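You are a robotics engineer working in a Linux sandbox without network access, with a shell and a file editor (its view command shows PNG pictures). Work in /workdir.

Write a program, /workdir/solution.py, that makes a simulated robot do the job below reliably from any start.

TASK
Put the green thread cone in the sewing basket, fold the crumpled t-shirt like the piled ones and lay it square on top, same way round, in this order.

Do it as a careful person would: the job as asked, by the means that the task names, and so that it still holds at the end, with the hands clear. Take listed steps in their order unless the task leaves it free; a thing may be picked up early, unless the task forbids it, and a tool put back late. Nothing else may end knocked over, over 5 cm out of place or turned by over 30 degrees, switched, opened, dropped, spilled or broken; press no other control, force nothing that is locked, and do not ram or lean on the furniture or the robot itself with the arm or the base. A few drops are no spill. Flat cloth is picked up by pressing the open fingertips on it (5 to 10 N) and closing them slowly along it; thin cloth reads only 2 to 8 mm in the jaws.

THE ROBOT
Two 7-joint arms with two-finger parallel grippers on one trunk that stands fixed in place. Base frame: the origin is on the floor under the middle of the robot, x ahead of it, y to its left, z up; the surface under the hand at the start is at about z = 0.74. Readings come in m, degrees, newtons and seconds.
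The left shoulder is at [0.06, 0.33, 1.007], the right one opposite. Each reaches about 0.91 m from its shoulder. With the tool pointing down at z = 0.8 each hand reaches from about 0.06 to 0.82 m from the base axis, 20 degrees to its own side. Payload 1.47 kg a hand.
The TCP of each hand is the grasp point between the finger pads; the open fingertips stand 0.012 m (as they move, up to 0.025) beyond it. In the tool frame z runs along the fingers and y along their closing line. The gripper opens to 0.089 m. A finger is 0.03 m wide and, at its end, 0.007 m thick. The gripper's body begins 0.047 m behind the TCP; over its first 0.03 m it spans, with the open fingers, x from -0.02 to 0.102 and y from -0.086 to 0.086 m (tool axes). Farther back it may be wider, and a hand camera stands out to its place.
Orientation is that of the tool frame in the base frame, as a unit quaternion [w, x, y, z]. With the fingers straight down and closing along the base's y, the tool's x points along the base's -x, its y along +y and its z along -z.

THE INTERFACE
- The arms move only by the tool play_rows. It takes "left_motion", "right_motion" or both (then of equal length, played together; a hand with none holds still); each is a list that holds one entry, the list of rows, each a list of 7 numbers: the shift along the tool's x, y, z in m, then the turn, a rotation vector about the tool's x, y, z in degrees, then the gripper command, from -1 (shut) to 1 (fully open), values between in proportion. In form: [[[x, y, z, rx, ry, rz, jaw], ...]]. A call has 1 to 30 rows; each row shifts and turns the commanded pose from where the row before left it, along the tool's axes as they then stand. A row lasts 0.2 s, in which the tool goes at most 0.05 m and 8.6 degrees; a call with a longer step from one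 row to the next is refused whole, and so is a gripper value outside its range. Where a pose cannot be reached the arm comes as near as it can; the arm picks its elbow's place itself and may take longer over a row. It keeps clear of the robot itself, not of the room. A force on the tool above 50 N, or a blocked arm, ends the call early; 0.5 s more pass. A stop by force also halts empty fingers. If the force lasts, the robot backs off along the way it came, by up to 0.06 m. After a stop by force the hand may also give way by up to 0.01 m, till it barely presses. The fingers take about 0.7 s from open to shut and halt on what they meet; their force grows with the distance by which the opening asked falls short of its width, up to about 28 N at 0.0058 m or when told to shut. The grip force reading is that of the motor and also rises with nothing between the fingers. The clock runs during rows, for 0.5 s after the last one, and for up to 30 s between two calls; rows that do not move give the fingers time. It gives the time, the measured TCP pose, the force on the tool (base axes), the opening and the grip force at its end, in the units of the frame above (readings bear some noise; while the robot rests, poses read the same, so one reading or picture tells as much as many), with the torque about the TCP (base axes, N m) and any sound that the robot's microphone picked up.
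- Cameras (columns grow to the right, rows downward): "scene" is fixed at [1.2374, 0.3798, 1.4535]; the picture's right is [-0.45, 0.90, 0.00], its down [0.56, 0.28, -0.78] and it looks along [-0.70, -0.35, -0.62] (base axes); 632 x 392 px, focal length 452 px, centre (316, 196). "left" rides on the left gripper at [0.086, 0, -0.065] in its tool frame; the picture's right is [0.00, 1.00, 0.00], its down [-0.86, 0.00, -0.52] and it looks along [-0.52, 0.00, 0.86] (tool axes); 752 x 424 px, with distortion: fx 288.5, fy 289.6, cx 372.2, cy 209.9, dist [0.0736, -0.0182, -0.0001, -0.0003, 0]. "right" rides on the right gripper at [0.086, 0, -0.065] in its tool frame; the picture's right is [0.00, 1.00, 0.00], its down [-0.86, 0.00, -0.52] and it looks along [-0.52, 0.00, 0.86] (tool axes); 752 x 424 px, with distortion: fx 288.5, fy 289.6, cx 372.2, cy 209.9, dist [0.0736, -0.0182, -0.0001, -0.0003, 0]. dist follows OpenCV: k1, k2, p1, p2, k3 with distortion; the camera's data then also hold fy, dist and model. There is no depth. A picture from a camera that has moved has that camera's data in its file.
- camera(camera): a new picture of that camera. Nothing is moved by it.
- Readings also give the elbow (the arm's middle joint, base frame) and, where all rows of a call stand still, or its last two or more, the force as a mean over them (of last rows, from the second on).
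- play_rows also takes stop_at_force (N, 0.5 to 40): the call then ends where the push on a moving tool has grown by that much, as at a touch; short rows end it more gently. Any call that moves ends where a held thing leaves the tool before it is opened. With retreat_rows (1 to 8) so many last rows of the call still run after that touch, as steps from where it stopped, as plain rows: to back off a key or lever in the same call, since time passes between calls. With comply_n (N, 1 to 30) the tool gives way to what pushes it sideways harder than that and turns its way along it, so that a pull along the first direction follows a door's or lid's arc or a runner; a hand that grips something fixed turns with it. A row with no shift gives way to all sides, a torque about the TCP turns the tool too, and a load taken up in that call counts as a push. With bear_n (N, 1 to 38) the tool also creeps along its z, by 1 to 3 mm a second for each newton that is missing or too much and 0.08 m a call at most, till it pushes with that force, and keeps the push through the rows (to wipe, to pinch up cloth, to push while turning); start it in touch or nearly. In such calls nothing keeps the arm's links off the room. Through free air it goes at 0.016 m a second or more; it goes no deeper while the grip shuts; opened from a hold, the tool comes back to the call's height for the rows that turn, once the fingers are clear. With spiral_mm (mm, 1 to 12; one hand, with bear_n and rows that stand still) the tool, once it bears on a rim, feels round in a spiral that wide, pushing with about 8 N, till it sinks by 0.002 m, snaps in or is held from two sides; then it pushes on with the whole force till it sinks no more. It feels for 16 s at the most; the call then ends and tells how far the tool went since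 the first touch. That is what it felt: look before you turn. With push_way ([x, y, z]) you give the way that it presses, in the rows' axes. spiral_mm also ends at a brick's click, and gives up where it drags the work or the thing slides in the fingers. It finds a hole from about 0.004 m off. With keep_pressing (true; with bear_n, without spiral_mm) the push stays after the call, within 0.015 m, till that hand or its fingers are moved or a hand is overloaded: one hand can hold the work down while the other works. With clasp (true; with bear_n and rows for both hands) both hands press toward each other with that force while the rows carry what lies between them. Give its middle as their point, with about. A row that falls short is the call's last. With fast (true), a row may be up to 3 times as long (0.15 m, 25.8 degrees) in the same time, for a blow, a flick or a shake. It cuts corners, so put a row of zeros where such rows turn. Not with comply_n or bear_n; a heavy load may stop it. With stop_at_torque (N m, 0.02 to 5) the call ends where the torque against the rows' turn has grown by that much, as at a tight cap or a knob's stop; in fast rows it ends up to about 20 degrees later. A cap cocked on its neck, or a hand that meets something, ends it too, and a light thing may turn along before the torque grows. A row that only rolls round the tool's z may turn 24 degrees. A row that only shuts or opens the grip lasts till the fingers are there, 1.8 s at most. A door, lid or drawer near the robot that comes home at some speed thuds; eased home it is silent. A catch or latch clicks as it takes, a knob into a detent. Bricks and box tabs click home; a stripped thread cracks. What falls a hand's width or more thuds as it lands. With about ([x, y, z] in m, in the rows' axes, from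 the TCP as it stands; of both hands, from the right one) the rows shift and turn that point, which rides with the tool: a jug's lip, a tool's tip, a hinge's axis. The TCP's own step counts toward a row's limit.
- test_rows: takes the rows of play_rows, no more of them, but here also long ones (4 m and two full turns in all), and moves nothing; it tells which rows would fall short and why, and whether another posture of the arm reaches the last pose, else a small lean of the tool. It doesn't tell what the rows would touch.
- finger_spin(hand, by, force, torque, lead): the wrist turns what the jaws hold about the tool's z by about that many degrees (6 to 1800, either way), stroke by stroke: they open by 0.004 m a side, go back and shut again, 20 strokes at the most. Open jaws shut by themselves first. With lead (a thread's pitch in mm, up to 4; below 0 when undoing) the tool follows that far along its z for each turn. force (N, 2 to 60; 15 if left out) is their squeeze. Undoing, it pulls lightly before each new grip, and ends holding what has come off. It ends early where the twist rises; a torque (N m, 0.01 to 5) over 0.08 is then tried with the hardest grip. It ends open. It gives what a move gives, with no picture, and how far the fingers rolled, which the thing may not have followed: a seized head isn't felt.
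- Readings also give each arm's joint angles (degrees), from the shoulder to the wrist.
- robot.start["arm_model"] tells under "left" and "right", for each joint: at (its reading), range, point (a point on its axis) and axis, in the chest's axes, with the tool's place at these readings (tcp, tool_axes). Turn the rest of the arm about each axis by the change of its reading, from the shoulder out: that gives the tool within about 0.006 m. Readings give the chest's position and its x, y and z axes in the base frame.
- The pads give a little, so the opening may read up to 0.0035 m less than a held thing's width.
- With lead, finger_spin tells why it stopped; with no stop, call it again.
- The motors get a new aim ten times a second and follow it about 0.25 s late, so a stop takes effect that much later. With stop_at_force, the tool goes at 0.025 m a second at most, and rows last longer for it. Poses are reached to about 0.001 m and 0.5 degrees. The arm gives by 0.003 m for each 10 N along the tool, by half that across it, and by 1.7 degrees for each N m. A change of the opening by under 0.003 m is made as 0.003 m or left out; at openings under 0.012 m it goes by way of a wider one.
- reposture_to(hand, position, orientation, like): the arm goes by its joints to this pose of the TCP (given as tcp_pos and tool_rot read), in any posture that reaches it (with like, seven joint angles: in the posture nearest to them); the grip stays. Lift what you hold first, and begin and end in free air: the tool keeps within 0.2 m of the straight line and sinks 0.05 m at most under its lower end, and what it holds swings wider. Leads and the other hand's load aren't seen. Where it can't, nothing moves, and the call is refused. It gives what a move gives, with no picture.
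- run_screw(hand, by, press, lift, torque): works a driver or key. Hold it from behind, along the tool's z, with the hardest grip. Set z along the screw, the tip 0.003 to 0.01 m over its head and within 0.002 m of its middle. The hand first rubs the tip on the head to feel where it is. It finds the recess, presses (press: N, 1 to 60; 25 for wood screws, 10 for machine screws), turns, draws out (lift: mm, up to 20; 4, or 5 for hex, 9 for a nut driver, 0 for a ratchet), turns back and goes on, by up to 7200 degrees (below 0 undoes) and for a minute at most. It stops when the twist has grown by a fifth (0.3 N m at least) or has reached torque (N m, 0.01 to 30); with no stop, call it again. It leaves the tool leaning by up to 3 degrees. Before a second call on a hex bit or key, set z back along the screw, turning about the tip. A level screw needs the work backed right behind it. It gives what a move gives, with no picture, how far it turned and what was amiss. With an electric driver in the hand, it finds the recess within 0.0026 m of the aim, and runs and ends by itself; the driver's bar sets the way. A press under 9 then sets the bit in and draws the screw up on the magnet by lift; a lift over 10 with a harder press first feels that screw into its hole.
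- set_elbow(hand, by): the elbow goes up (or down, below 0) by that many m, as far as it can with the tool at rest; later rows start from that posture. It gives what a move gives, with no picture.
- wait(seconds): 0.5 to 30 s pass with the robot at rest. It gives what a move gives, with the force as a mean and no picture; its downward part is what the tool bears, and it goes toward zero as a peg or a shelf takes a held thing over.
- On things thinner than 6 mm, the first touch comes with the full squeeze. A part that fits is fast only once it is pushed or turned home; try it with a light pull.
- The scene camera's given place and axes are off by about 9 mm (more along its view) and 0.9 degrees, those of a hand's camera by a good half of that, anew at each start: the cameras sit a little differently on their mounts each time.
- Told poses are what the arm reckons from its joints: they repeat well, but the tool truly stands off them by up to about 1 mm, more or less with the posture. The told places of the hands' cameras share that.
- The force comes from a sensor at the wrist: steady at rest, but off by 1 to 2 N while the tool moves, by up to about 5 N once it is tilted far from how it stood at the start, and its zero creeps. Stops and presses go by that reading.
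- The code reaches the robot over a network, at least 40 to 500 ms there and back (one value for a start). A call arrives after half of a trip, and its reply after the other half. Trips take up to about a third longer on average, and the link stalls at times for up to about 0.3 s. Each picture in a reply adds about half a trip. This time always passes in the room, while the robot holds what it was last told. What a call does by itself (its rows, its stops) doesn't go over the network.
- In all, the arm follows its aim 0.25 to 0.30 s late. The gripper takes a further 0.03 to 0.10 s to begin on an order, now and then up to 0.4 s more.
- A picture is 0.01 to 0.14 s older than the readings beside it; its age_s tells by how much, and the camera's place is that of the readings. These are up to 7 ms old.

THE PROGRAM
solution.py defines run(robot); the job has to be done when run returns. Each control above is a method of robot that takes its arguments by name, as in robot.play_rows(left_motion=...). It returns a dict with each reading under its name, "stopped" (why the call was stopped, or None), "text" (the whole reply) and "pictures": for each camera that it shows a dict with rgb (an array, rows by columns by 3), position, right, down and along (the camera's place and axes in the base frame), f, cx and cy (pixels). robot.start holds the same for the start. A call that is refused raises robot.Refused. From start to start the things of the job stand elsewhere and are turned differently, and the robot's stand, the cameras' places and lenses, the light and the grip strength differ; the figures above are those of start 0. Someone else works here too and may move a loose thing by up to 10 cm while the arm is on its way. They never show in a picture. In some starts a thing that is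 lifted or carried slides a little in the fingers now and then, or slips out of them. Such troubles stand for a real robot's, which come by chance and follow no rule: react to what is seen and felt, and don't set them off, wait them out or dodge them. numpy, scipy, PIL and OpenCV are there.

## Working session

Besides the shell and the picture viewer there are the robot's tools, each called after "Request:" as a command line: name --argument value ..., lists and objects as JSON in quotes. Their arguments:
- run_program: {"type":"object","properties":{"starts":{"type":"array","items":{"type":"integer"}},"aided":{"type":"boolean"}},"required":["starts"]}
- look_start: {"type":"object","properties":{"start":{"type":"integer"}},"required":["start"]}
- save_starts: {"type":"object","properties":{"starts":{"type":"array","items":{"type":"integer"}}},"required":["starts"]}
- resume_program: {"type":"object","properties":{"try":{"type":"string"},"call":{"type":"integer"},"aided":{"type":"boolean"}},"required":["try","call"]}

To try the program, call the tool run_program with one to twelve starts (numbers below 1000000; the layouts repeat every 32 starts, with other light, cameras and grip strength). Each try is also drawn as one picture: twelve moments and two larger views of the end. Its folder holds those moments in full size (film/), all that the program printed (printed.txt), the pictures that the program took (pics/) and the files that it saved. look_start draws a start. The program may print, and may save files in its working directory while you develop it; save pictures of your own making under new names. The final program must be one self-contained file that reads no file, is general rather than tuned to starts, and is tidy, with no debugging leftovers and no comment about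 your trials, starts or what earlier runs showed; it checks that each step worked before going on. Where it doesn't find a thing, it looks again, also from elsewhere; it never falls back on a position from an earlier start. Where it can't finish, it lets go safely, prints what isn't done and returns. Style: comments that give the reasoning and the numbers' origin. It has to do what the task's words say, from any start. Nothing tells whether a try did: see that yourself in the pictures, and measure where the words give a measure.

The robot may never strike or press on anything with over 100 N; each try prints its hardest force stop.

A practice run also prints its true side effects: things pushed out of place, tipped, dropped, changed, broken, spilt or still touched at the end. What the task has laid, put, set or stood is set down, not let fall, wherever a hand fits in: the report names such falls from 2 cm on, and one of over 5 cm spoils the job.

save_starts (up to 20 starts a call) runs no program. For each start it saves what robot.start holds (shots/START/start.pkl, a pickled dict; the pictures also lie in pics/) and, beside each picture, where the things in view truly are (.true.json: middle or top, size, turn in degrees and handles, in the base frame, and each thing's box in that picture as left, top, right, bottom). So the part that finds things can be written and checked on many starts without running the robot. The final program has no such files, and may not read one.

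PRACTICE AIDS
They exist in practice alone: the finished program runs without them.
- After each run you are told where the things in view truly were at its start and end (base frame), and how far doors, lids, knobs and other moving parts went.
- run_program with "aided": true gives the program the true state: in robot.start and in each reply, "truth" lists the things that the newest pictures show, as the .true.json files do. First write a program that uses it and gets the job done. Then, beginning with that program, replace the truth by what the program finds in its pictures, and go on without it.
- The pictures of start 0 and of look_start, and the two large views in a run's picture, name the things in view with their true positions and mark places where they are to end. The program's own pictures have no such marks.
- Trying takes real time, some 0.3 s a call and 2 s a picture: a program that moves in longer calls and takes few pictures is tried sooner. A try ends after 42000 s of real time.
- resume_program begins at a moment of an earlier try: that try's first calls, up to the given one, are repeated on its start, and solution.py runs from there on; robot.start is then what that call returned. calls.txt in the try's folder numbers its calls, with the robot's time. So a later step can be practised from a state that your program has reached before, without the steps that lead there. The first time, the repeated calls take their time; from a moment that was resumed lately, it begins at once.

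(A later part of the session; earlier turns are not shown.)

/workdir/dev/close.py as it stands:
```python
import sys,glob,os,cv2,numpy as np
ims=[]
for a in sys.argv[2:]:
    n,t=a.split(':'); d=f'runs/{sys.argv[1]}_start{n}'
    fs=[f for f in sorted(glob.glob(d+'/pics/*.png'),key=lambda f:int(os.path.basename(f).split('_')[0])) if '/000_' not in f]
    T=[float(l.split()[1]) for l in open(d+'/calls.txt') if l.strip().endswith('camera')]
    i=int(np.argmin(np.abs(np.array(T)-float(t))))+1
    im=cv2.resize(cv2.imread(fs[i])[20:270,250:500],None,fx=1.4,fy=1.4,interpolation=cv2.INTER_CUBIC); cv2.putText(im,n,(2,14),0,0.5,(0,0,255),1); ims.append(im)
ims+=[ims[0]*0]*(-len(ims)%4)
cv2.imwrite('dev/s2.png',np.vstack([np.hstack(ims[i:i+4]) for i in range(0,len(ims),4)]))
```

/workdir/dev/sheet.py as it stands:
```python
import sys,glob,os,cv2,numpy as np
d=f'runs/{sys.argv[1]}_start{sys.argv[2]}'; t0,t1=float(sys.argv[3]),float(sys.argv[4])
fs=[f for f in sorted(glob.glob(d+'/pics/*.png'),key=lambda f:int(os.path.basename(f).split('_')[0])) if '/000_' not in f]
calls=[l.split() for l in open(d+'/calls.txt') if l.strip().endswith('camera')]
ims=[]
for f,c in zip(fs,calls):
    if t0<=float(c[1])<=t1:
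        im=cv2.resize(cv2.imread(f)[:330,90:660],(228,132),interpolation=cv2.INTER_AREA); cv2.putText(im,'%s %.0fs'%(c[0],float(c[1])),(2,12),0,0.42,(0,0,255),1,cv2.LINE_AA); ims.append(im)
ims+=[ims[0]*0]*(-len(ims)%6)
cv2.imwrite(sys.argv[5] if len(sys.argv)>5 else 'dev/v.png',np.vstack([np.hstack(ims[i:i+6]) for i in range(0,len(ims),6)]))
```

Request:
run_program --starts '[418,420,422,426,432,435,436,437,440,441,443,445]'

```text
start 418: the program ran to its end; ended at 535 s after 258 calls; force stops 0; side effects: none; picture: runs/038_start418/film.png
truly, at the start (base frame, m): green thread cone middle [0.435, 0.011, 0.783], turned -67.0 degrees; tee basket top [0.699, 0.488, 0.744], turned -102.0 degrees; yellow t-shirt middle [0.592, 0.036, 0.764], its own corners (two of the hem, then the upper outer ends) [[0.597, 0.066, 0.741], [0.577, 0.05, 0.741], [0.593, -0.019, 0.741], [0.524, 0.083, 0.747]], the middle of its top edge [0.647, 0.011, 0.75], 23% lying open; folded yellow t-shirt middle [0.597, -0.295, 0.771], turned -107.0 degrees
truly, at the end (base frame, m): green thread cone middle [0.708, 0.487, 0.787], turned -8.0 degrees; yellow t-shirt middle [0.588, -0.282, 0.794], its own corners (two of the hem, then the upper outer ends) [[0.683, -0.268, 0.792], [0.656, -0.353, 0.791], [0.63, -0.325, 0.793], [0.608, -0.264, 0.795]], the middle of its top edge [0.688, -0.32, 0.784], 27% lying open; folded yellow t-shirt middle [0.593, -0.286, 0.771], turned -109.0 degrees; folded yellow t-shirt middle [0.601, -0.293, 0.75], turned -110.0 degrees; sewing basket middle [0.7, 0.488, 0.765], turned -102.0 degrees

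start 420: the program ran to its end; ended at 469 s after 252 calls; force stops 0; side effects: none; picture: runs/038_start420/film.png
truly, at the start (base frame, m): green thread cone middle [0.389, -0.327, 0.783], turned -50.0 degrees; tee basket top [0.375, 0.287, 0.744], turned -85.0 degrees; yellow t-shirt middle [0.53, -0.111, 0.764], its own corners (two of the hem, then the upper outer ends) [[0.529, -0.08, 0.741], [0.513, -0.1, 0.741], [0.544, -0.163, 0.741], [0.454, -0.079, 0.747]], the middle of its top edge [0.59, -0.122, 0.75], 23% lying open; sewing basket middle [0.375, 0.287, 0.765], turned -85.0 degrees; folded yellow t-shirt middle [0.565, -0.485, 0.771], turned -92.0 degrees
truly, at the end (base frame, m): green thread cone middle [0.385, 0.288, 0.787], turned -50.0 degrees; tee basket top [0.376, 0.286, 0.744], turned -85.0 degrees; yellow t-shirt middle [0.542, -0.469, 0.794], its own corners (two of the hem, then the upper outer ends) [[0.636, -0.453, 0.789], [0.638, -0.53, 0.793], [0.537, -0.455, 0.797], [0.579, -0.437, 0.794]], the middle of its top edge [0.649, -0.47, 0.783], 26% lying open; sewing basket middle [0.376, 0.286, 0.765], turned -85.0 degrees

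start 422: the program ran to its end; ended at 617 s after 328 calls; force stops 0; side effects: none; picture: runs/038_start422/film.png
truly, at the start (base frame, m): green thread cone middle [0.341, -0.372, 0.783], turned 22.0 degrees; tee basket top [0.422, 0.341, 0.744], turned -129.0 degrees; yellow t-shirt middle [0.479, -0.119, 0.764], its own corners (two of the hem, then the upper outer ends) [[0.462, -0.093, 0.741], [0.458, -0.118, 0.741], [0.517, -0.158, 0.741], [0.397, -0.131, 0.747]], the middle of its top edge [0.536, -0.099, 0.75], 23% lying open; sewing basket middle [0.422, 0.341, 0.765], turned -129.0 degrees; folded yellow t-shirt middle [0.573, -0.43, 0.771], turned -87.0 degrees; folded yellow t-shirt middle [0.586, -0.436, 0.75], turned -90.0 degrees
truly, at the end (base frame, m): green thread cone middle [0.422, 0.34, 0.787], turned 80.0 degrees; tee basket top [0.422, 0.341, 0.744], turned -129.0 degrees; yellow t-shirt middle [0.57, -0.422, 0.794], its own corners (two of the hem, then the upper outer ends) [[0.655, -0.395, 0.803], [0.669, -0.461, 0.796], [0.627, -0.439, 0.788], [0.6, -0.352, 0.789]], the middle of its top edge [0.668, -0.421, 0.789], 26% lying open; sewing basket middle [0.422, 0.341, 0.765], turned -129.0 degrees; folded yellow t-shirt middle [0.566, -0.423, 0.771], turned -90.0 degrees; folded yellow t-shirt middle [0.577, -0.425, 0.75], turned -90.0 degrees

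start 426: the program ran to its end; ended at 617 s after 315 calls; force stops 0; side effects: none; picture: runs/038_start426/film.png
truly, at the start (base frame, m): green thread cone middle [0.294, -0.198, 0.783], turned -109.0 degrees; tee basket top [0.586, 0.44, 0.744], turned -106.0 degrees; yellow t-shirt middle [0.504, -0.034, 0.764], its own corners (two of the hem, then the upper outer ends) [[0.497, -0.004, 0.741], [0.485, -0.026, 0.741], [0.527, -0.083, 0.741], [0.423, -0.017, 0.747]], the middle of its top edge [0.565, -0.034, 0.75], 23% lying open; folded yellow t-shirt middle [0.604, -0.355, 0.771], turned -106.0 degrees; folded yellow t-shirt middle [0.611, -0.365, 0.75], turned -109.0 degrees; sewing basket middle [0.586, 0.44, 0.765], turned -106.0 degrees
truly, at the end (base frame, m): green thread cone middle [0.586, 0.443, 0.787], turned -34.0 degrees; yellow t-shirt middle [0.586, -0.344, 0.794], its own corners (two of the hem, then the upper outer ends) [[0.692, -0.328, 0.79], [0.666, -0.393, 0.787], [0.588, -0.402, 0.794], [0.618, -0.309, 0.797]], the middle of its top edge [0.683, -0.386, 0.783], 27% lying open; folded yellow t-shirt middle [0.591, -0.347, 0.771], turned -109.0 degrees; sewing basket middle [0.587, 0.441, 0.765], turned -106.0 degrees; folded yellow t-shirt middle [0.598, -0.353, 0.75], turned -110.0 degrees

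start 432: the program ran to its end; ended at 1140 s after 579 calls; force stops 1, the hardest at 87 N; side effects: none; picture: runs/038_start432/film.png
truly, at the start (base frame, m): green thread cone middle [0.245, -0.208, 0.783], turned -107.0 degrees; tee basket top [0.373, 0.369, 0.744], turned -104.0 degrees; yellow t-shirt middle [0.48, -0.08, 0.764], its own corners (two of the hem, then the upper outer ends) [[0.464, -0.053, 0.741], [0.459, -0.078, 0.741], [0.515, -0.121, 0.741], [0.397, -0.086, 0.747]], the middle of its top edge [0.538, -0.063, 0.75], 23% lying open; sewing basket middle [0.373, 0.369, 0.765], turned -104.0 degrees; folded yellow t-shirt middle [0.334, -0.401, 0.771], turned -92.0 degrees; folded yellow t-shirt middle [0.345, -0.412, 0.75], turned -94.0 degrees
truly, at the end (base frame, m): green thread cone middle [0.381, 0.372, 0.787], turned -32.0 degrees; tee basket top [0.374, 0.369, 0.744], turned -104.0 degrees; yellow t-shirt middle [0.331, -0.402, 0.794], its own corners (two of the hem, then the upper outer ends) [[0.428, -0.368, 0.794], [0.426, -0.437, 0.794], [0.342, -0.385, 0.792], [0.328, -0.417, 0.789]], the middle of its top edge [0.439, -0.394, 0.788], 27% lying open; folded yellow t-shirt middle [0.339, -0.403, 0.771], turned -90.0 degrees; sewing basket middle [0.374, 0.369, 0.765], turned -104.0 degrees; folded yellow t-shirt middle [0.349, -0.412, 0.75], turned -93.0 degrees

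start 435: the program ran to its end; ended at 573 s after 303 calls; force stops 0; side effects: none; picture: runs/038_start435/film.png
truly, at the start (base frame, m): green thread cone middle [0.357, -0.369, 0.783], turned -141.0 degrees; tee basket top [0.522, 0.226, 0.744], turned -80.0 degrees; yellow t-shirt middle [0.552, -0.185, 0.764], its own corners (two of the hem, then the upper outer ends) [[0.557, -0.155, 0.741], [0.537, -0.171, 0.741], [0.555, -0.24, 0.741], [0.483, -0.14, 0.747]], the middle of its top edge [0.608, -0.208, 0.75], 23% lying open; sewing basket middle [0.522, 0.226, 0.765], turned -80.0 degrees
truly, at the end (base frame, m): green thread cone middle [0.519, 0.226, 0.787], turned -81.0 degrees; tee basket top [0.523, 0.225, 0.744], turned -80.0 degrees; yellow t-shirt middle [0.524, -0.53, 0.794], its own corners (two of the hem, then the upper outer ends) [[0.62, -0.492, 0.792], [0.616, -0.576, 0.795], [0.527, -0.548, 0.786], [0.536, -0.536, 0.79]], the middle of its top edge [0.63, -0.535, 0.79], 27% lying open; folded yellow t-shirt middle [0.53, -0.536, 0.771], turned -95.0 degrees; sewing basket middle [0.523, 0.225, 0.765], turned -80.0 degrees; folded yellow t-shirt middle [0.54, -0.54, 0.75], turned -94.0 degrees

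start 436: the program ran to its end; ended at 487 s after 251 calls; force stops 0; side effects: none; picture: runs/038_start436/film.png
truly, at the start (base frame, m): green thread cone middle [0.41, -0.26, 0.783], turned 94.0 degrees; tee basket top [0.58, 0.269, 0.744], turned -97.0 degrees; yellow t-shirt middle [0.586, -0.152, 0.764], its own corners (two of the hem, then the upper outer ends) [[0.57, -0.126, 0.741], [0.565, -0.151, 0.741], [0.622, -0.193, 0.741], [0.504, -0.16, 0.747]], the middle of its top edge [0.644, -0.135, 0.75], 23% lying open; sewing basket middle [0.58, 0.269, 0.765], turned -97.0 degrees
truly, at the end (base frame, m): green thread cone middle [0.577, 0.28, 0.787], turned 154.0 degrees; tee basket top [0.58, 0.269, 0.744], turned -97.0 degrees; yellow t-shirt middle [0.472, -0.494, 0.794], its own corners (two of the hem, then the upper outer ends) [[0.554, -0.45, 0.795], [0.552, -0.522, 0.793], [0.519, -0.538, 0.791], [0.481, -0.461, 0.79]], the middle of its top edge [0.578, -0.501, 0.793], 26% lying open; folded yellow t-shirt middle [0.487, -0.496, 0.771], turned -90.0 degrees; folded yellow t-shirt middle [0.499, -0.499, 0.75], turned -91.0 degrees; sewing basket middle [0.58, 0.269, 0.765], turned -97.0 degrees

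start 437: the program ran to its end; ended at 850 s after 456 calls; force stops 0; side effects: none; picture: runs/038_start437/film.png
truly, at the start (base frame, m): green thread cone middle [0.567, -0.358, 0.783], turned 129.0 degrees; tee basket top [0.592, 0.288, 0.744], turned -97.0 degrees; yellow t-shirt middle [0.7, -0.11, 0.764], its own corners (two of the hem, then the upper outer ends) [[0.681, -0.086, 0.741], [0.679, -0.111, 0.741], [0.741, -0.145, 0.741], [0.619, -0.129, 0.747]], the middle of its top edge [0.755, -0.085, 0.75], 23% lying open; folded yellow t-shirt middle [0.655, -0.534, 0.771], turned -96.0 degrees; sewing basket middle [0.592, 0.288, 0.765], turned -97.0 degrees; folded yellow t-shirt middle [0.665, -0.549, 0.75], turned -98.0 degrees
truly, at the end (base frame, m): green thread cone middle [0.588, 0.291, 0.787], turned -157.0 degrees; tee basket top [0.593, 0.288, 0.744], turned -97.0 degrees; yellow t-shirt middle [0.642, -0.524, 0.794], its own corners (two of the hem, then the upper outer ends) [[0.74, -0.504, 0.793], [0.716, -0.578, 0.794], [0.675, -0.579, 0.795], [0.687, -0.499, 0.798]], the middle of its top edge [0.74, -0.539, 0.792], 26% lying open; sewing basket middle [0.593, 0.288, 0.765], turned -97.0 degrees; folded yellow t-shirt middle [0.633, -0.516, 0.771], turned -97.0 degrees; folded yellow t-shirt middle [0.649, -0.529, 0.75], turned -100.0 degrees

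start 440: the program ran to its end; ended at 603 s after 276 calls; force stops 0; side effects: none; picture: runs/038_start440/film.png
truly, at the start (base frame, m): green thread cone middle [0.507, -0.309, 0.783], turned 139.0 degrees; tee basket top [0.619, 0.267, 0.744], turned -117.0 degrees; yellow t-shirt middle [0.62, -0.118, 0.764], its own corners (two of the hem, then the upper outer ends) [[0.625, -0.088, 0.741], [0.605, -0.104, 0.741], [0.623, -0.173, 0.741], [0.551, -0.073, 0.747]], the middle of its top edge [0.676, -0.141, 0.75], 23% lying open; sewing basket middle [0.619, 0.267, 0.765], turned -117.0 degrees
truly, at the end (base frame, m): green thread cone middle [0.619, 0.268, 0.787], turned -176.0 degrees; tee basket top [0.62, 0.267, 0.744], turned -117.0 degrees; yellow t-shirt middle [0.687, -0.44, 0.795], its own corners (two of the hem, then the upper outer ends) [[0.79, -0.455, 0.795], [0.745, -0.517, 0.791], [0.658, -0.469, 0.79], [0.76, -0.416, 0.79]], the middle of its top edge [0.775, -0.492, 0.801], 25% lying open; sewing basket middle [0.62, 0.267, 0.765], turned -117.0 degrees; folded yellow t-shirt middle [0.694, -0.452, 0.771], turned -121.0 degrees; folded yellow t-shirt middle [0.701, -0.454, 0.75], turned -121.0 degrees

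start 441: the program ran to its end; ended at 539 s after 267 calls; force stops 0; side effects: none; picture: runs/038_start441/film.png
truly, at the start (base frame, m): green thread cone middle [0.286, -0.341, 0.783], turned -99.0 degrees; tee basket top [0.353, 0.293, 0.744], turned -114.0 degrees; yellow t-shirt middle [0.523, -0.129, 0.764], its own corners (two of the hem, then the upper outer ends) [[0.506, -0.103, 0.741], [0.502, -0.128, 0.741], [0.562, -0.167, 0.741], [0.442, -0.141, 0.747]], the middle of its top edge [0.58, -0.108, 0.75], 24% lying open; folded yellow t-shirt middle [0.479, -0.493, 0.771], turned -98.0 degrees; sewing basket middle [0.353, 0.293, 0.765], turned -114.0 degrees; folded yellow t-shirt middle [0.488, -0.508, 0.75], turned -101.0 degrees
truly, at the end (base frame, m): green thread cone middle [0.36, 0.3, 0.787], turned -98.0 degrees; yellow t-shirt middle [0.478, -0.479, 0.794], its own corners (two of the hem, then the upper outer ends) [[0.569, -0.472, 0.79], [0.552, -0.546, 0.786], [0.499, -0.503, 0.798], [0.514, -0.47, 0.786]], the middle of its top edge [0.593, -0.488, 0.79], 27% lying open; folded yellow t-shirt middle [0.475, -0.485, 0.771], turned -101.0 degrees; sewing basket middle [0.354, 0.293, 0.765], turned -114.0 degrees; folded yellow t-shirt middle [0.485, -0.496, 0.75], turned -102.0 degrees

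start 443: the program ran to its end; ended at 670 s after 343 calls; force stops 0; side effects: none; picture: runs/038_start443/film.png
truly, at the start (base frame, m): green thread cone middle [0.314, -0.194, 0.783], turned 140.0 degrees; tee basket top [0.45, 0.546, 0.744], turned -90.0 degrees; yellow t-shirt middle [0.504, 0.079, 0.764], its own corners (two of the hem, then the upper outer ends) [[0.501, 0.109, 0.741], [0.486, 0.089, 0.741], [0.52, 0.027, 0.741], [0.426, 0.106, 0.747]], the middle of its top edge [0.564, 0.07, 0.75], 23% lying open; sewing basket middle [0.45, 0.546, 0.765], turned -90.0 degrees; folded yellow t-shirt middle [0.535, -0.22, 0.771], turned -87.0 degrees; folded yellow t-shirt middle [0.547, -0.226, 0.75], turned -90.0 degrees
truly, at the end (base frame, m): green thread cone middle [0.457, 0.54, 0.787], turned -129.0 degrees; tee basket top [0.451, 0.547, 0.744], turned -90.0 degrees; yellow t-shirt middle [0.524, -0.217, 0.793], its own corners (two of the hem, then the upper outer ends) [[0.613, -0.172, 0.791], [0.61, -0.246, 0.793], [0.579, -0.255, 0.796], [0.511, -0.187, 0.791]], the middle of its top edge [0.631, -0.221, 0.804], 27% lying open; sewing basket middle [0.451, 0.547, 0.765], turned -90.0 degrees; folded yellow t-shirt middle [0.534, -0.22, 0.771], turned -87.0 degrees; folded yellow t-shirt middle [0.546, -0.226, 0.75], turned -90.0 degrees

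start 445: the program ran to its end; ended at 1152 s after 561 calls; force stops 0; side effects: none; picture: runs/038_start445/film.png
truly, at the start (base frame, m): green thread cone middle [0.434, -0.174, 0.783], turned 63.0 degrees; tee basket top [0.605, 0.514, 0.744], turned -58.0 degrees; yellow t-shirt middle [0.626, 0.174, 0.764], its own corners (two of the hem, then the upper outer ends) [[0.624, 0.205, 0.741], [0.608, 0.185, 0.741], [0.639, 0.122, 0.741], [0.549, 0.205, 0.747]], the middle of its top edge [0.685, 0.164, 0.75], 23% lying open; folded yellow t-shirt middle [0.644, -0.253, 0.771], turned -101.0 degrees; folded yellow t-shirt middle [0.652, -0.266, 0.75], turned -104.0 degrees
truly, at the end (base frame, m): green thread cone middle [0.603, 0.516, 0.787], turned 138.0 degrees; tee basket top [0.605, 0.514, 0.744], turned -58.0 degrees; yellow t-shirt middle [0.639, -0.235, 0.794], its own corners (two of the hem, then the upper outer ends) [[0.734, -0.238, 0.798], [0.702, -0.307, 0.791], [0.652, -0.219, 0.797], [0.715, -0.21, 0.797]], the middle of its top edge [0.743, -0.27, 0.794], 28% lying open; sewing basket middle [0.605, 0.514, 0.765], turned -58.0 degrees; folded yellow t-shirt middle [0.64, -0.247, 0.771], turned -104.0 degrees; folded yellow t-shirt middle [0.649, -0.256, 0.75], turned -105.0 degrees
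```

```bash
cd /workdir; S="418 420 422 426 432 435 436 437 440 441 443 445"; for s in $S; do echo "== $s: $(head -5 runs/038_start$s/printed.txt)"; done; python3 dev/tf.py 038 $S | paste - -; python3 dev/sheet.py 038 432 44 1400 dev/s1.png
```

```text
== 418: 
== 420: 
== 422: 
== 426: 
== 432: 
== 435: 
== 436: 
== 437: 
== 440: 
== 441: 
== 443: 
== 445: 
418 t= 500 over: crease -0.002 collar 0.014 right 0.009 left 0.001 dot [0.012 0.015] far [0.031 0.039] all [0.031 0.039] slid 0.06	     curl cm2 [0.0, 0.0, 0.0]
420 t= 438 over: crease 0.001 collar -0.004 right 0.008 left -0.003 dot [0.004 0.011] far [0.027 0.031] all [0.029 0.039] slid 0.12	     curl cm2 [0.0, 0.0, 0.0]
422 t= 588 over: crease 0.002 collar 0.007 right 0.005 left -0.008 dot [ 0.016 -0.   ] far [0.032 0.042] all [0.034 0.04 ] slid 0.10	     curl cm2 [0.1, 0.0, 0.0]
426 t= 585 over: crease 0.010 collar 0.006 right 0.005 left -0.002 dot [ 0.012 -0.002] far [0.03  0.034] all [0.03  0.036] slid 0.10	     curl cm2 [0.0, 0.0, 0.0]
432 t= 616 over: crease 0.003 collar 0.024 right 0.008 left -0.001 dot [ 0.034 -0.   ] far [0.032 0.036] all [0.032 0.058] slid 0.00	     curl cm2 [0.0, 0.0, 0.0]
432 t= 649 over: crease -0.001 collar 0.022 right 0.004 left 0.001 dot [0.036 0.002] far [0.032 0.038] all [0.032 0.04 ] slid 0.00	     curl cm2 [0.0, 0.0, 0.0]
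432 t= 677 over: crease 0.003 collar 0.022 right 0.006 left 0.001 dot [0.038 0.002] far [0.03  0.036] all [0.032 0.038] slid 0.00	     curl cm2 [0.0, 0.0, 0.0]
432 t=1130 over: crease -0.002 collar 0.008 right 0.014 left -0.000 dot [ 0.006 -0.006] far [0.026 0.032] all [0.03  0.038] slid 0.01	     curl cm2 [0.0, 0.0, 0.0]
435 t= 541 over: crease 0.002 collar -0.005 right 0.003 left -0.001 dot [ 0.006 -0.002] far [0.027 0.031] all [0.031 0.039] slid 0.16	     curl cm2 [0.0, 0.0, 0.0]
436 t= 454 over: crease 0.010 collar -0.007 right 0.007 left 0.006 dot [0. 0.] far [0.025 0.033] all [0.031 0.037] slid 0.11	     curl cm2 [0.0, 0.0, 0.0]
437 t= 818 over: crease 0.004 collar 0.013 right 0.021 left -0.010 dot [ 0.019 -0.004] far [0.03  0.038] all [0.032 0.04 ] slid 0.23	     curl cm2 [0.2, 0.2, 0.2]
440 t= 528 over: crease 0.025 collar 0.006 right 0.008 left 0.005 dot [-0.005  0.005] far [0.027 0.037] all [0.035 0.041] slid 0.22	     curl cm2 [0.3, 0.3, 0.3]
440 t= 564 over: crease 0.017 collar 0.006 right 0.007 left 0.005 dot [-0.005  0.007] far [0.029 0.039] all [0.035 0.039] slid 0.22	     curl cm2 [0.2, 0.2, 0.2]
441 t= 504 over: crease 0.008 collar 0.009 right 0.010 left -0.006 dot [0.03  0.015] far [0.027 0.035] all [0.029 0.037] slid 0.11	     curl cm2 [0.0, 0.0, 0.0]
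443 t= 660 over: crease 0.005 collar 0.006 right 0.012 left 0.001 dot [ 0.006 -0.009] far [0.026 0.038] all [0.032 0.036] slid 0.00	     curl cm2 [0.0, 0.0, 0.0]
445 t= 498 over: crease -0.002 collar 0.018 right 0.014 left 0.018 dot [0.018 0.016] far [0.03  0.032] all [0.032 0.042] slid 0.06	     curl cm2 [0.0, 0.0, 0.0]
445 t= 526 over: crease -0.008 collar 0.018 right 0.016 left 0.018 dot [0.02  0.014] far [0.028 0.032] all [0.03  0.036] slid 0.06	     curl cm2 [0.0, 0.0, 0.0]
445 t= 554 over: crease 0.006 collar 0.018 right 0.014 left 0.018 dot [0.019 0.014] far [0.028 0.032] all [0.03  0.036] slid 0.06	     curl cm2 [0.0, 0.0, 0.0]
445 t=1120 over: crease 0.002 collar 0.010 right 0.008 left 0.020 dot [0.016 0.008] far [0.03  0.038] all [0.032 0.038] slid 0.07	     curl cm2 [0.0, 0.0, 0.0]
```

View /workdir/dev/v.png

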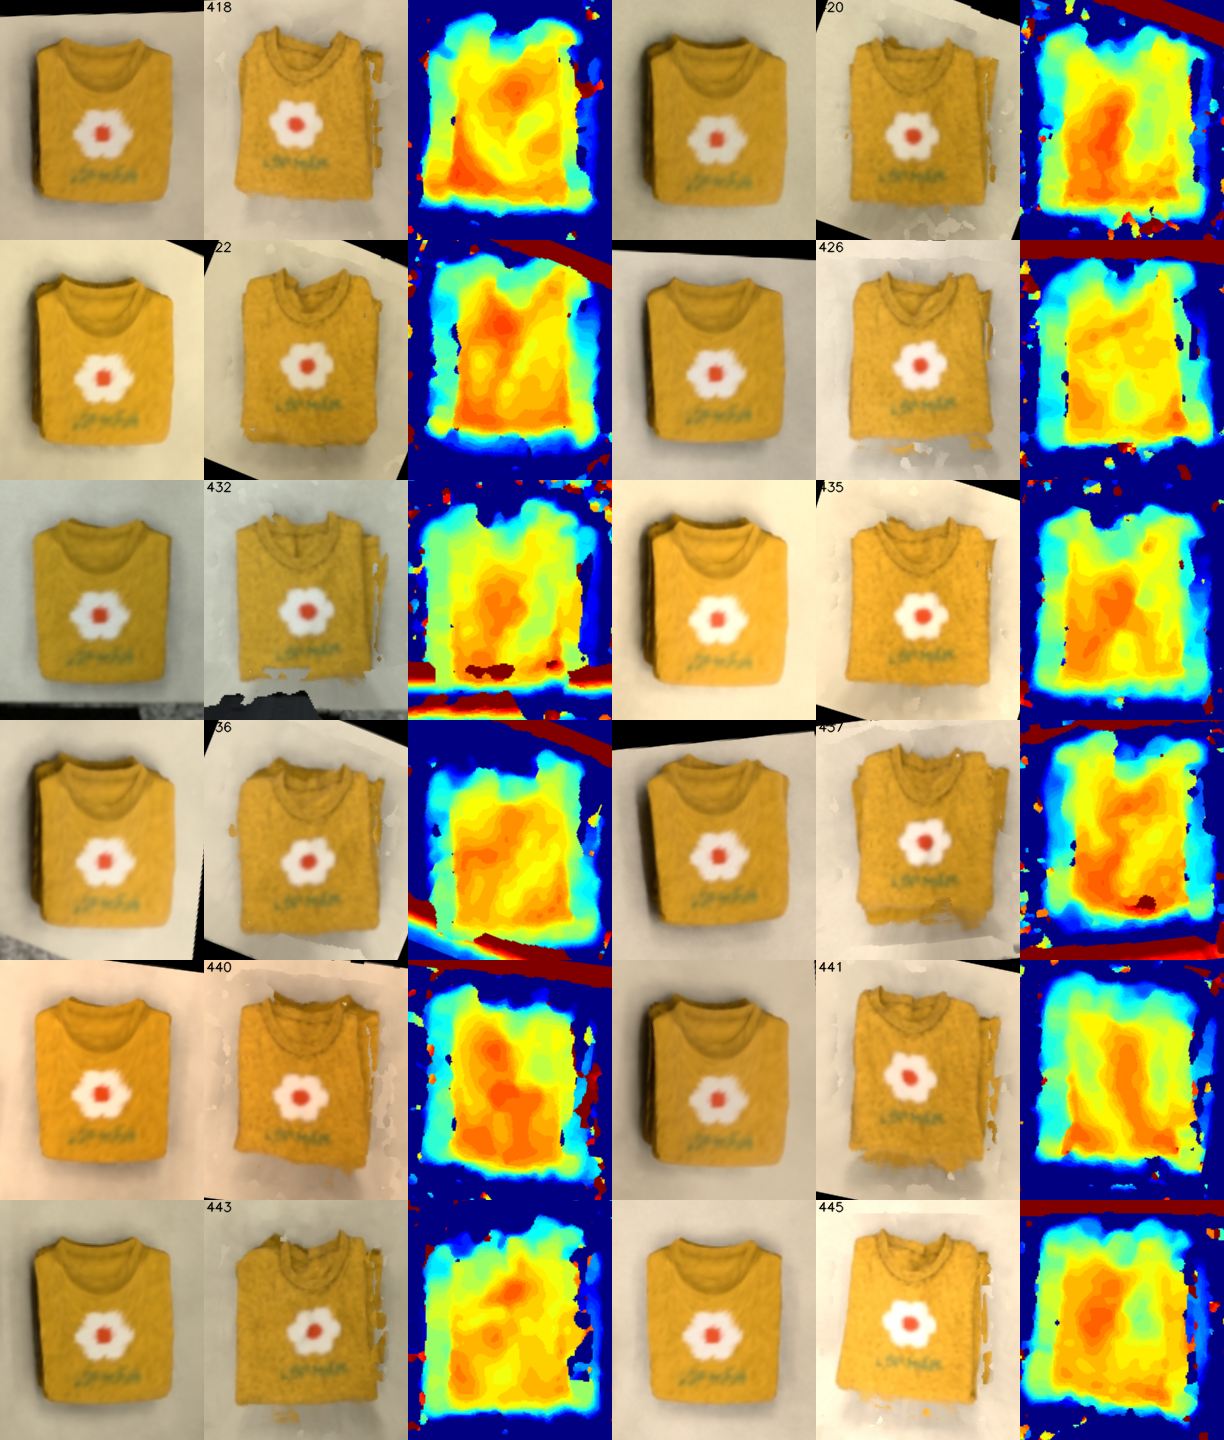

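View /workdir/dev/s1.png

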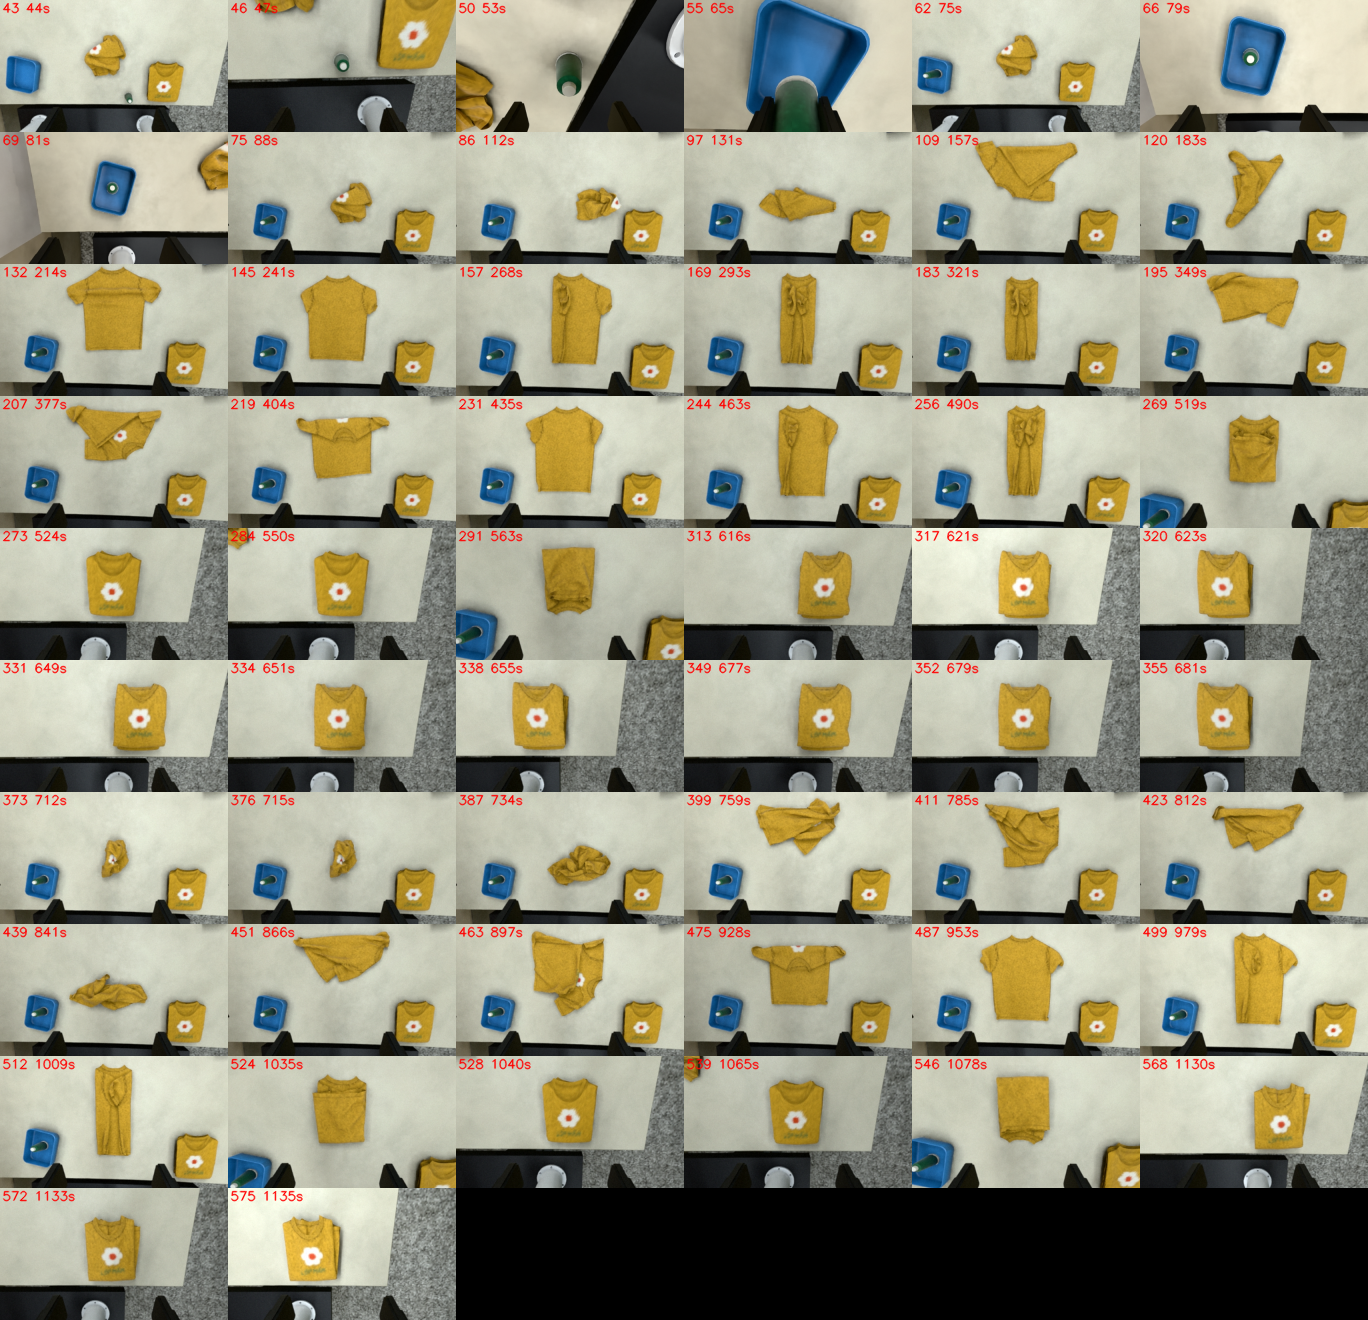

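```bash
cd /workdir; sed -n '166,184p' runs/038_start432/calls.txt | tr '\n' ';'; echo; awk '/reposture_to/{printf "%s ", $1}' runs/038_start432/calls.txt; echo; sed -n '423,440p' runs/038_start432/calls.txt | tr '\n' ';'; echo; sed -n '355,374p' runs/038_start432/calls.txt | tr '\n' ';'; python3 dev/close.py 038 418:500 420:438 422:588 426:585 432:1130 435:541 436:454 437:818 440:564 441:504 443:660 445:1120
```

```text
166 289.6 s reposture_to;167 289.6 s test_rows;168 292.6 s play_rows;169 292.6 s camera;170 293.8 s test_rows;171 297.8 s play_rows;172 299.1 s play_rows;173 300.4 s play_rows;174 304.0 s play_rows;175 306.8 s reposture_to;176 308.8 s play_rows;177 312.7 s reposture_to;178 312.8 s test_rows;179 315.8 s play_rows;180 317.1 s reposture_to;181 318.6 s reposture_to;182 320.6 s play_rows;183 320.6 s camera;184 321.0 s test_rows;
1 2 26 36 49 61 65 72 73 119 144 154 166 175 177 180 181 240 243 253 265 268 272 283 290 302 316 337 357 359 370 371 426 436 437 496 509 521 527 538 545 557 571 577 579 
423 812.1 s camera;424 812.7 s test_rows;425 816.5 s play_rows;426 818.9 s reposture_to;427 819.0 s test_rows;428 820.7 s play_rows;429 822.1 s play_rows;430 823.7 s play_rows;431 831.0 s play_rows;432 832.0 s play_rows;433 833.8 s play_rows;434 833.8 s test_rows;435 836.8 s play_rows;436 838.2 s reposture_to;437 839.7 s reposture_to;438 840.8 s play_rows;439 840.9 s camera;440 841.2 s test_rows;
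355 680.8 s camera;356 682.4 s play_rows;357 683.2 s reposture_to;358 684.4 s play_rows;359 687.1 s reposture_to;360 687.2 s test_rows;361 690.1 s play_rows;362 690.1 s test_rows;363 691.5 s play_rows;364 693.2 s play_rows;365 695.2 s play_rows;366 701.8 s play_rows;367 703.9 s play_rows;368 704.0 s test_rows;369 707.5 s play_rows;370 709.0 s reposture_to;371 710.4 s reposture_to;372 712.4 s play_rows;373 712.4 s camera;374 712.6 s test_rows;
```

View /workdir/dev/s2.png

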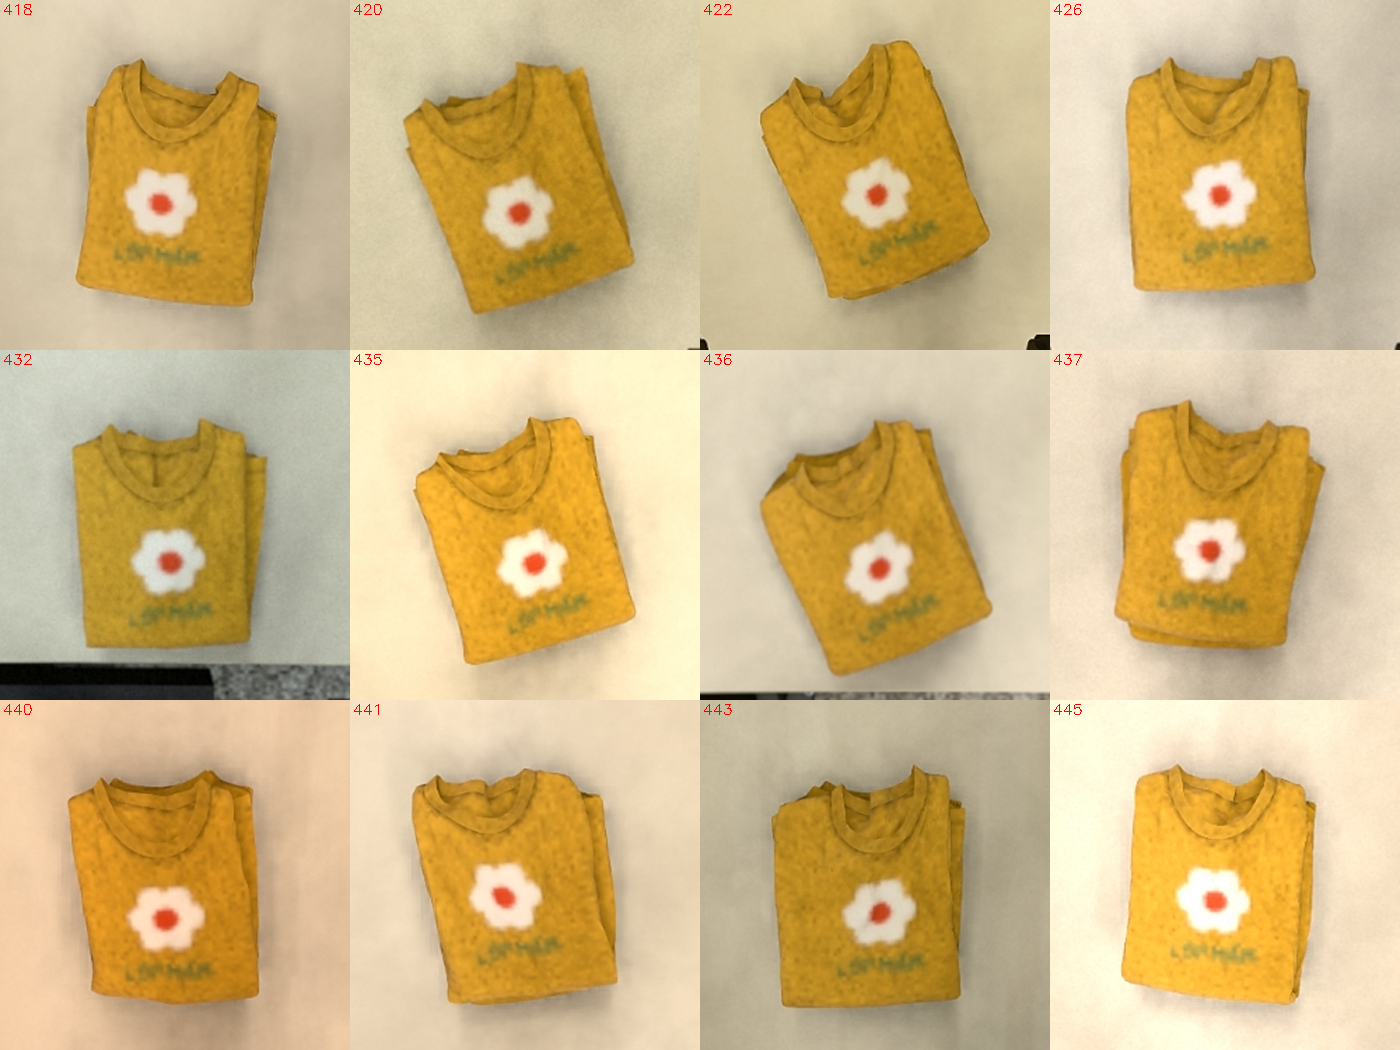

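```bash
cd /workdir; cp solution.py dev/solution_038.py; cat > solution.py <<'EOF'
def run(robot):
    for k, v in robot.start.items():
        if k not in ("pictures", "arm_model", "truth"):
            print(k, v)
EOF
```

```text
(no output)
```

Request:
resume_program --try "038_start432" --call 173

```text
start 432: the program ran to its end; ended at 300 s after 0 calls; force stops 1, the hardest at 87 N; side effects: tee shirt is still touched; picture: runs/039_start432/film.png
truly, at the start (base frame, m): green thread cone middle [0.245, -0.208, 0.783], turned -107.0 degrees; tee basket top [0.373, 0.369, 0.744], turned -104.0 degrees; yellow t-shirt middle [0.48, -0.08, 0.764], its own corners (two of the hem, then the upper outer ends) [[0.464, -0.053, 0.741], [0.459, -0.078, 0.741], [0.515, -0.121, 0.741], [0.397, -0.086, 0.747]], the middle of its top edge [0.538, -0.063, 0.75], 23% lying open; sewing basket middle [0.373, 0.369, 0.765], turned -104.0 degrees; folded yellow t-shirt middle [0.334, -0.401, 0.771], turned -92.0 degrees; folded yellow t-shirt middle [0.345, -0.412, 0.75], turned -94.0 degrees
truly, at the end (base frame, m): green thread cone middle [0.381, 0.372, 0.787], turned -32.0 degrees; tee basket top [0.374, 0.369, 0.744], turned -104.0 degrees; yellow t-shirt middle [0.555, 0.005, 0.748], its own corners (two of the hem, then the upper outer ends) [[0.349, -0.047, 0.763], [0.353, 0.053, 0.762], [0.633, 0.052, 0.771], [0.647, -0.024, 0.764]], the middle of its top edge [0.753, 0.002, 0.742], 48% lying open; sewing basket middle [0.374, 0.369, 0.765], turned -104.0 degrees; folded yellow t-shirt middle [0.334, -0.401, 0.771], turned -92.0 degrees
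stopped stopped in row 4 (left hand): the force on the tool passed its limit at 87 N (the readings are from after the stop); the commanded pose is now the measured one
text time: 300.4
left_tcp_pos: [0.3508, 0.0624, 0.7694]
left_tool_rot: [0.064, 0.712, 0.697, 0.06]
left_force: [-0.2, 0.0, 5.6]
left_ft_torque: [-0.02, -0.09, 0.01]
left_gripper_width: 0.0041
left_grip_force: 28.1
left_joint angles: [-3.2, 10.4, 43.4, 148.5, -40.8, 20.4, 166.1]
left_elbow: [0.152, 0.2988, 1.288]
right_tcp_pos: [0.3471, -0.0479, 0.7705]
right_tool_rot: [0.126, -0.691, 0.711, -0.005]
right_force: [0.3, -0.3, 3.2]
right_ft_torque: [-0.02, -0.05, -0.04]
right_gripper_width: 0.0043
right_grip_force: 9.4
right_joint angles: [50.6, 6.8, -5.9, 155.0, -0.7, 3.8, 137.2]
right_elbow: [0.119, -0.2658, 1.2919]
left joints allow a turn about the tool's z of: [360.0, -10.0]
right joints allow a turn about the tool's z of: [90.0, -360.0]
chest position: [-0.0001, 0.0001, 1.0068]
chest axes: [[1.0, 0.0, 0.0002], [0.0, 1.0, -0.0001], [-0.0002, 0.0001, 1.0]]
stops so far: 1, the hardest at 87 N
stopped in row 4 (left hand): the force on the tool passed its limit at 87 N (the readings are from after the stop); the commanded pose is now the measured one
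time 300.4
left_tcp_pos [0.3508, 0.0624, 0.7694]
left_tool_rot [0.064, 0.712, 0.697, 0.06]
left_force [-0.2, 0.0, 5.6]
left_ft_torque [-0.02, -0.09, 0.01]
left_gripper_width 0.0041
left_grip_force 28.1
left_joint angles [-3.2, 10.4, 43.4, 148.5, -40.8, 20.4, 166.1]
left_elbow [0.152, 0.2988, 1.288]
right_tcp_pos [0.3471, -0.0479, 0.7705]
right_tool_rot [0.126, -0.691, 0.711, -0.005]
right_force [0.3, -0.3, 3.2]
right_ft_torque [-0.02, -0.05, -0.04]
right_gripper_width 0.0043
right_grip_force 9.4
right_joint angles [50.6, 6.8, -5.9, 155.0, -0.7, 3.8, 137.2]
right_elbow [0.119, -0.2658, 1.2919]
left joints allow a turn about the tool's z of [360.0, -10.0]
right joints allow a turn about the tool's z of [90.0, -360.0]
chest position [-0.0001, 0.0001, 1.0068]
chest axes [[1.0, 0.0, 0.0002], [0.0, 1.0, -0.0001], [-0.0002, 0.0001, 1.0]]
stops so far 1, the hardest at 87 N
stopped in row 4 (left hand) the force on the tool passed its limit at 87 N (the readings are from after the stop); the commanded pose is now the measured one
```

```bash
cd /workdir; cp dev/solution_038.py solution.py; ls runs | tail -2
```

```text
038_start445
039_start432
```

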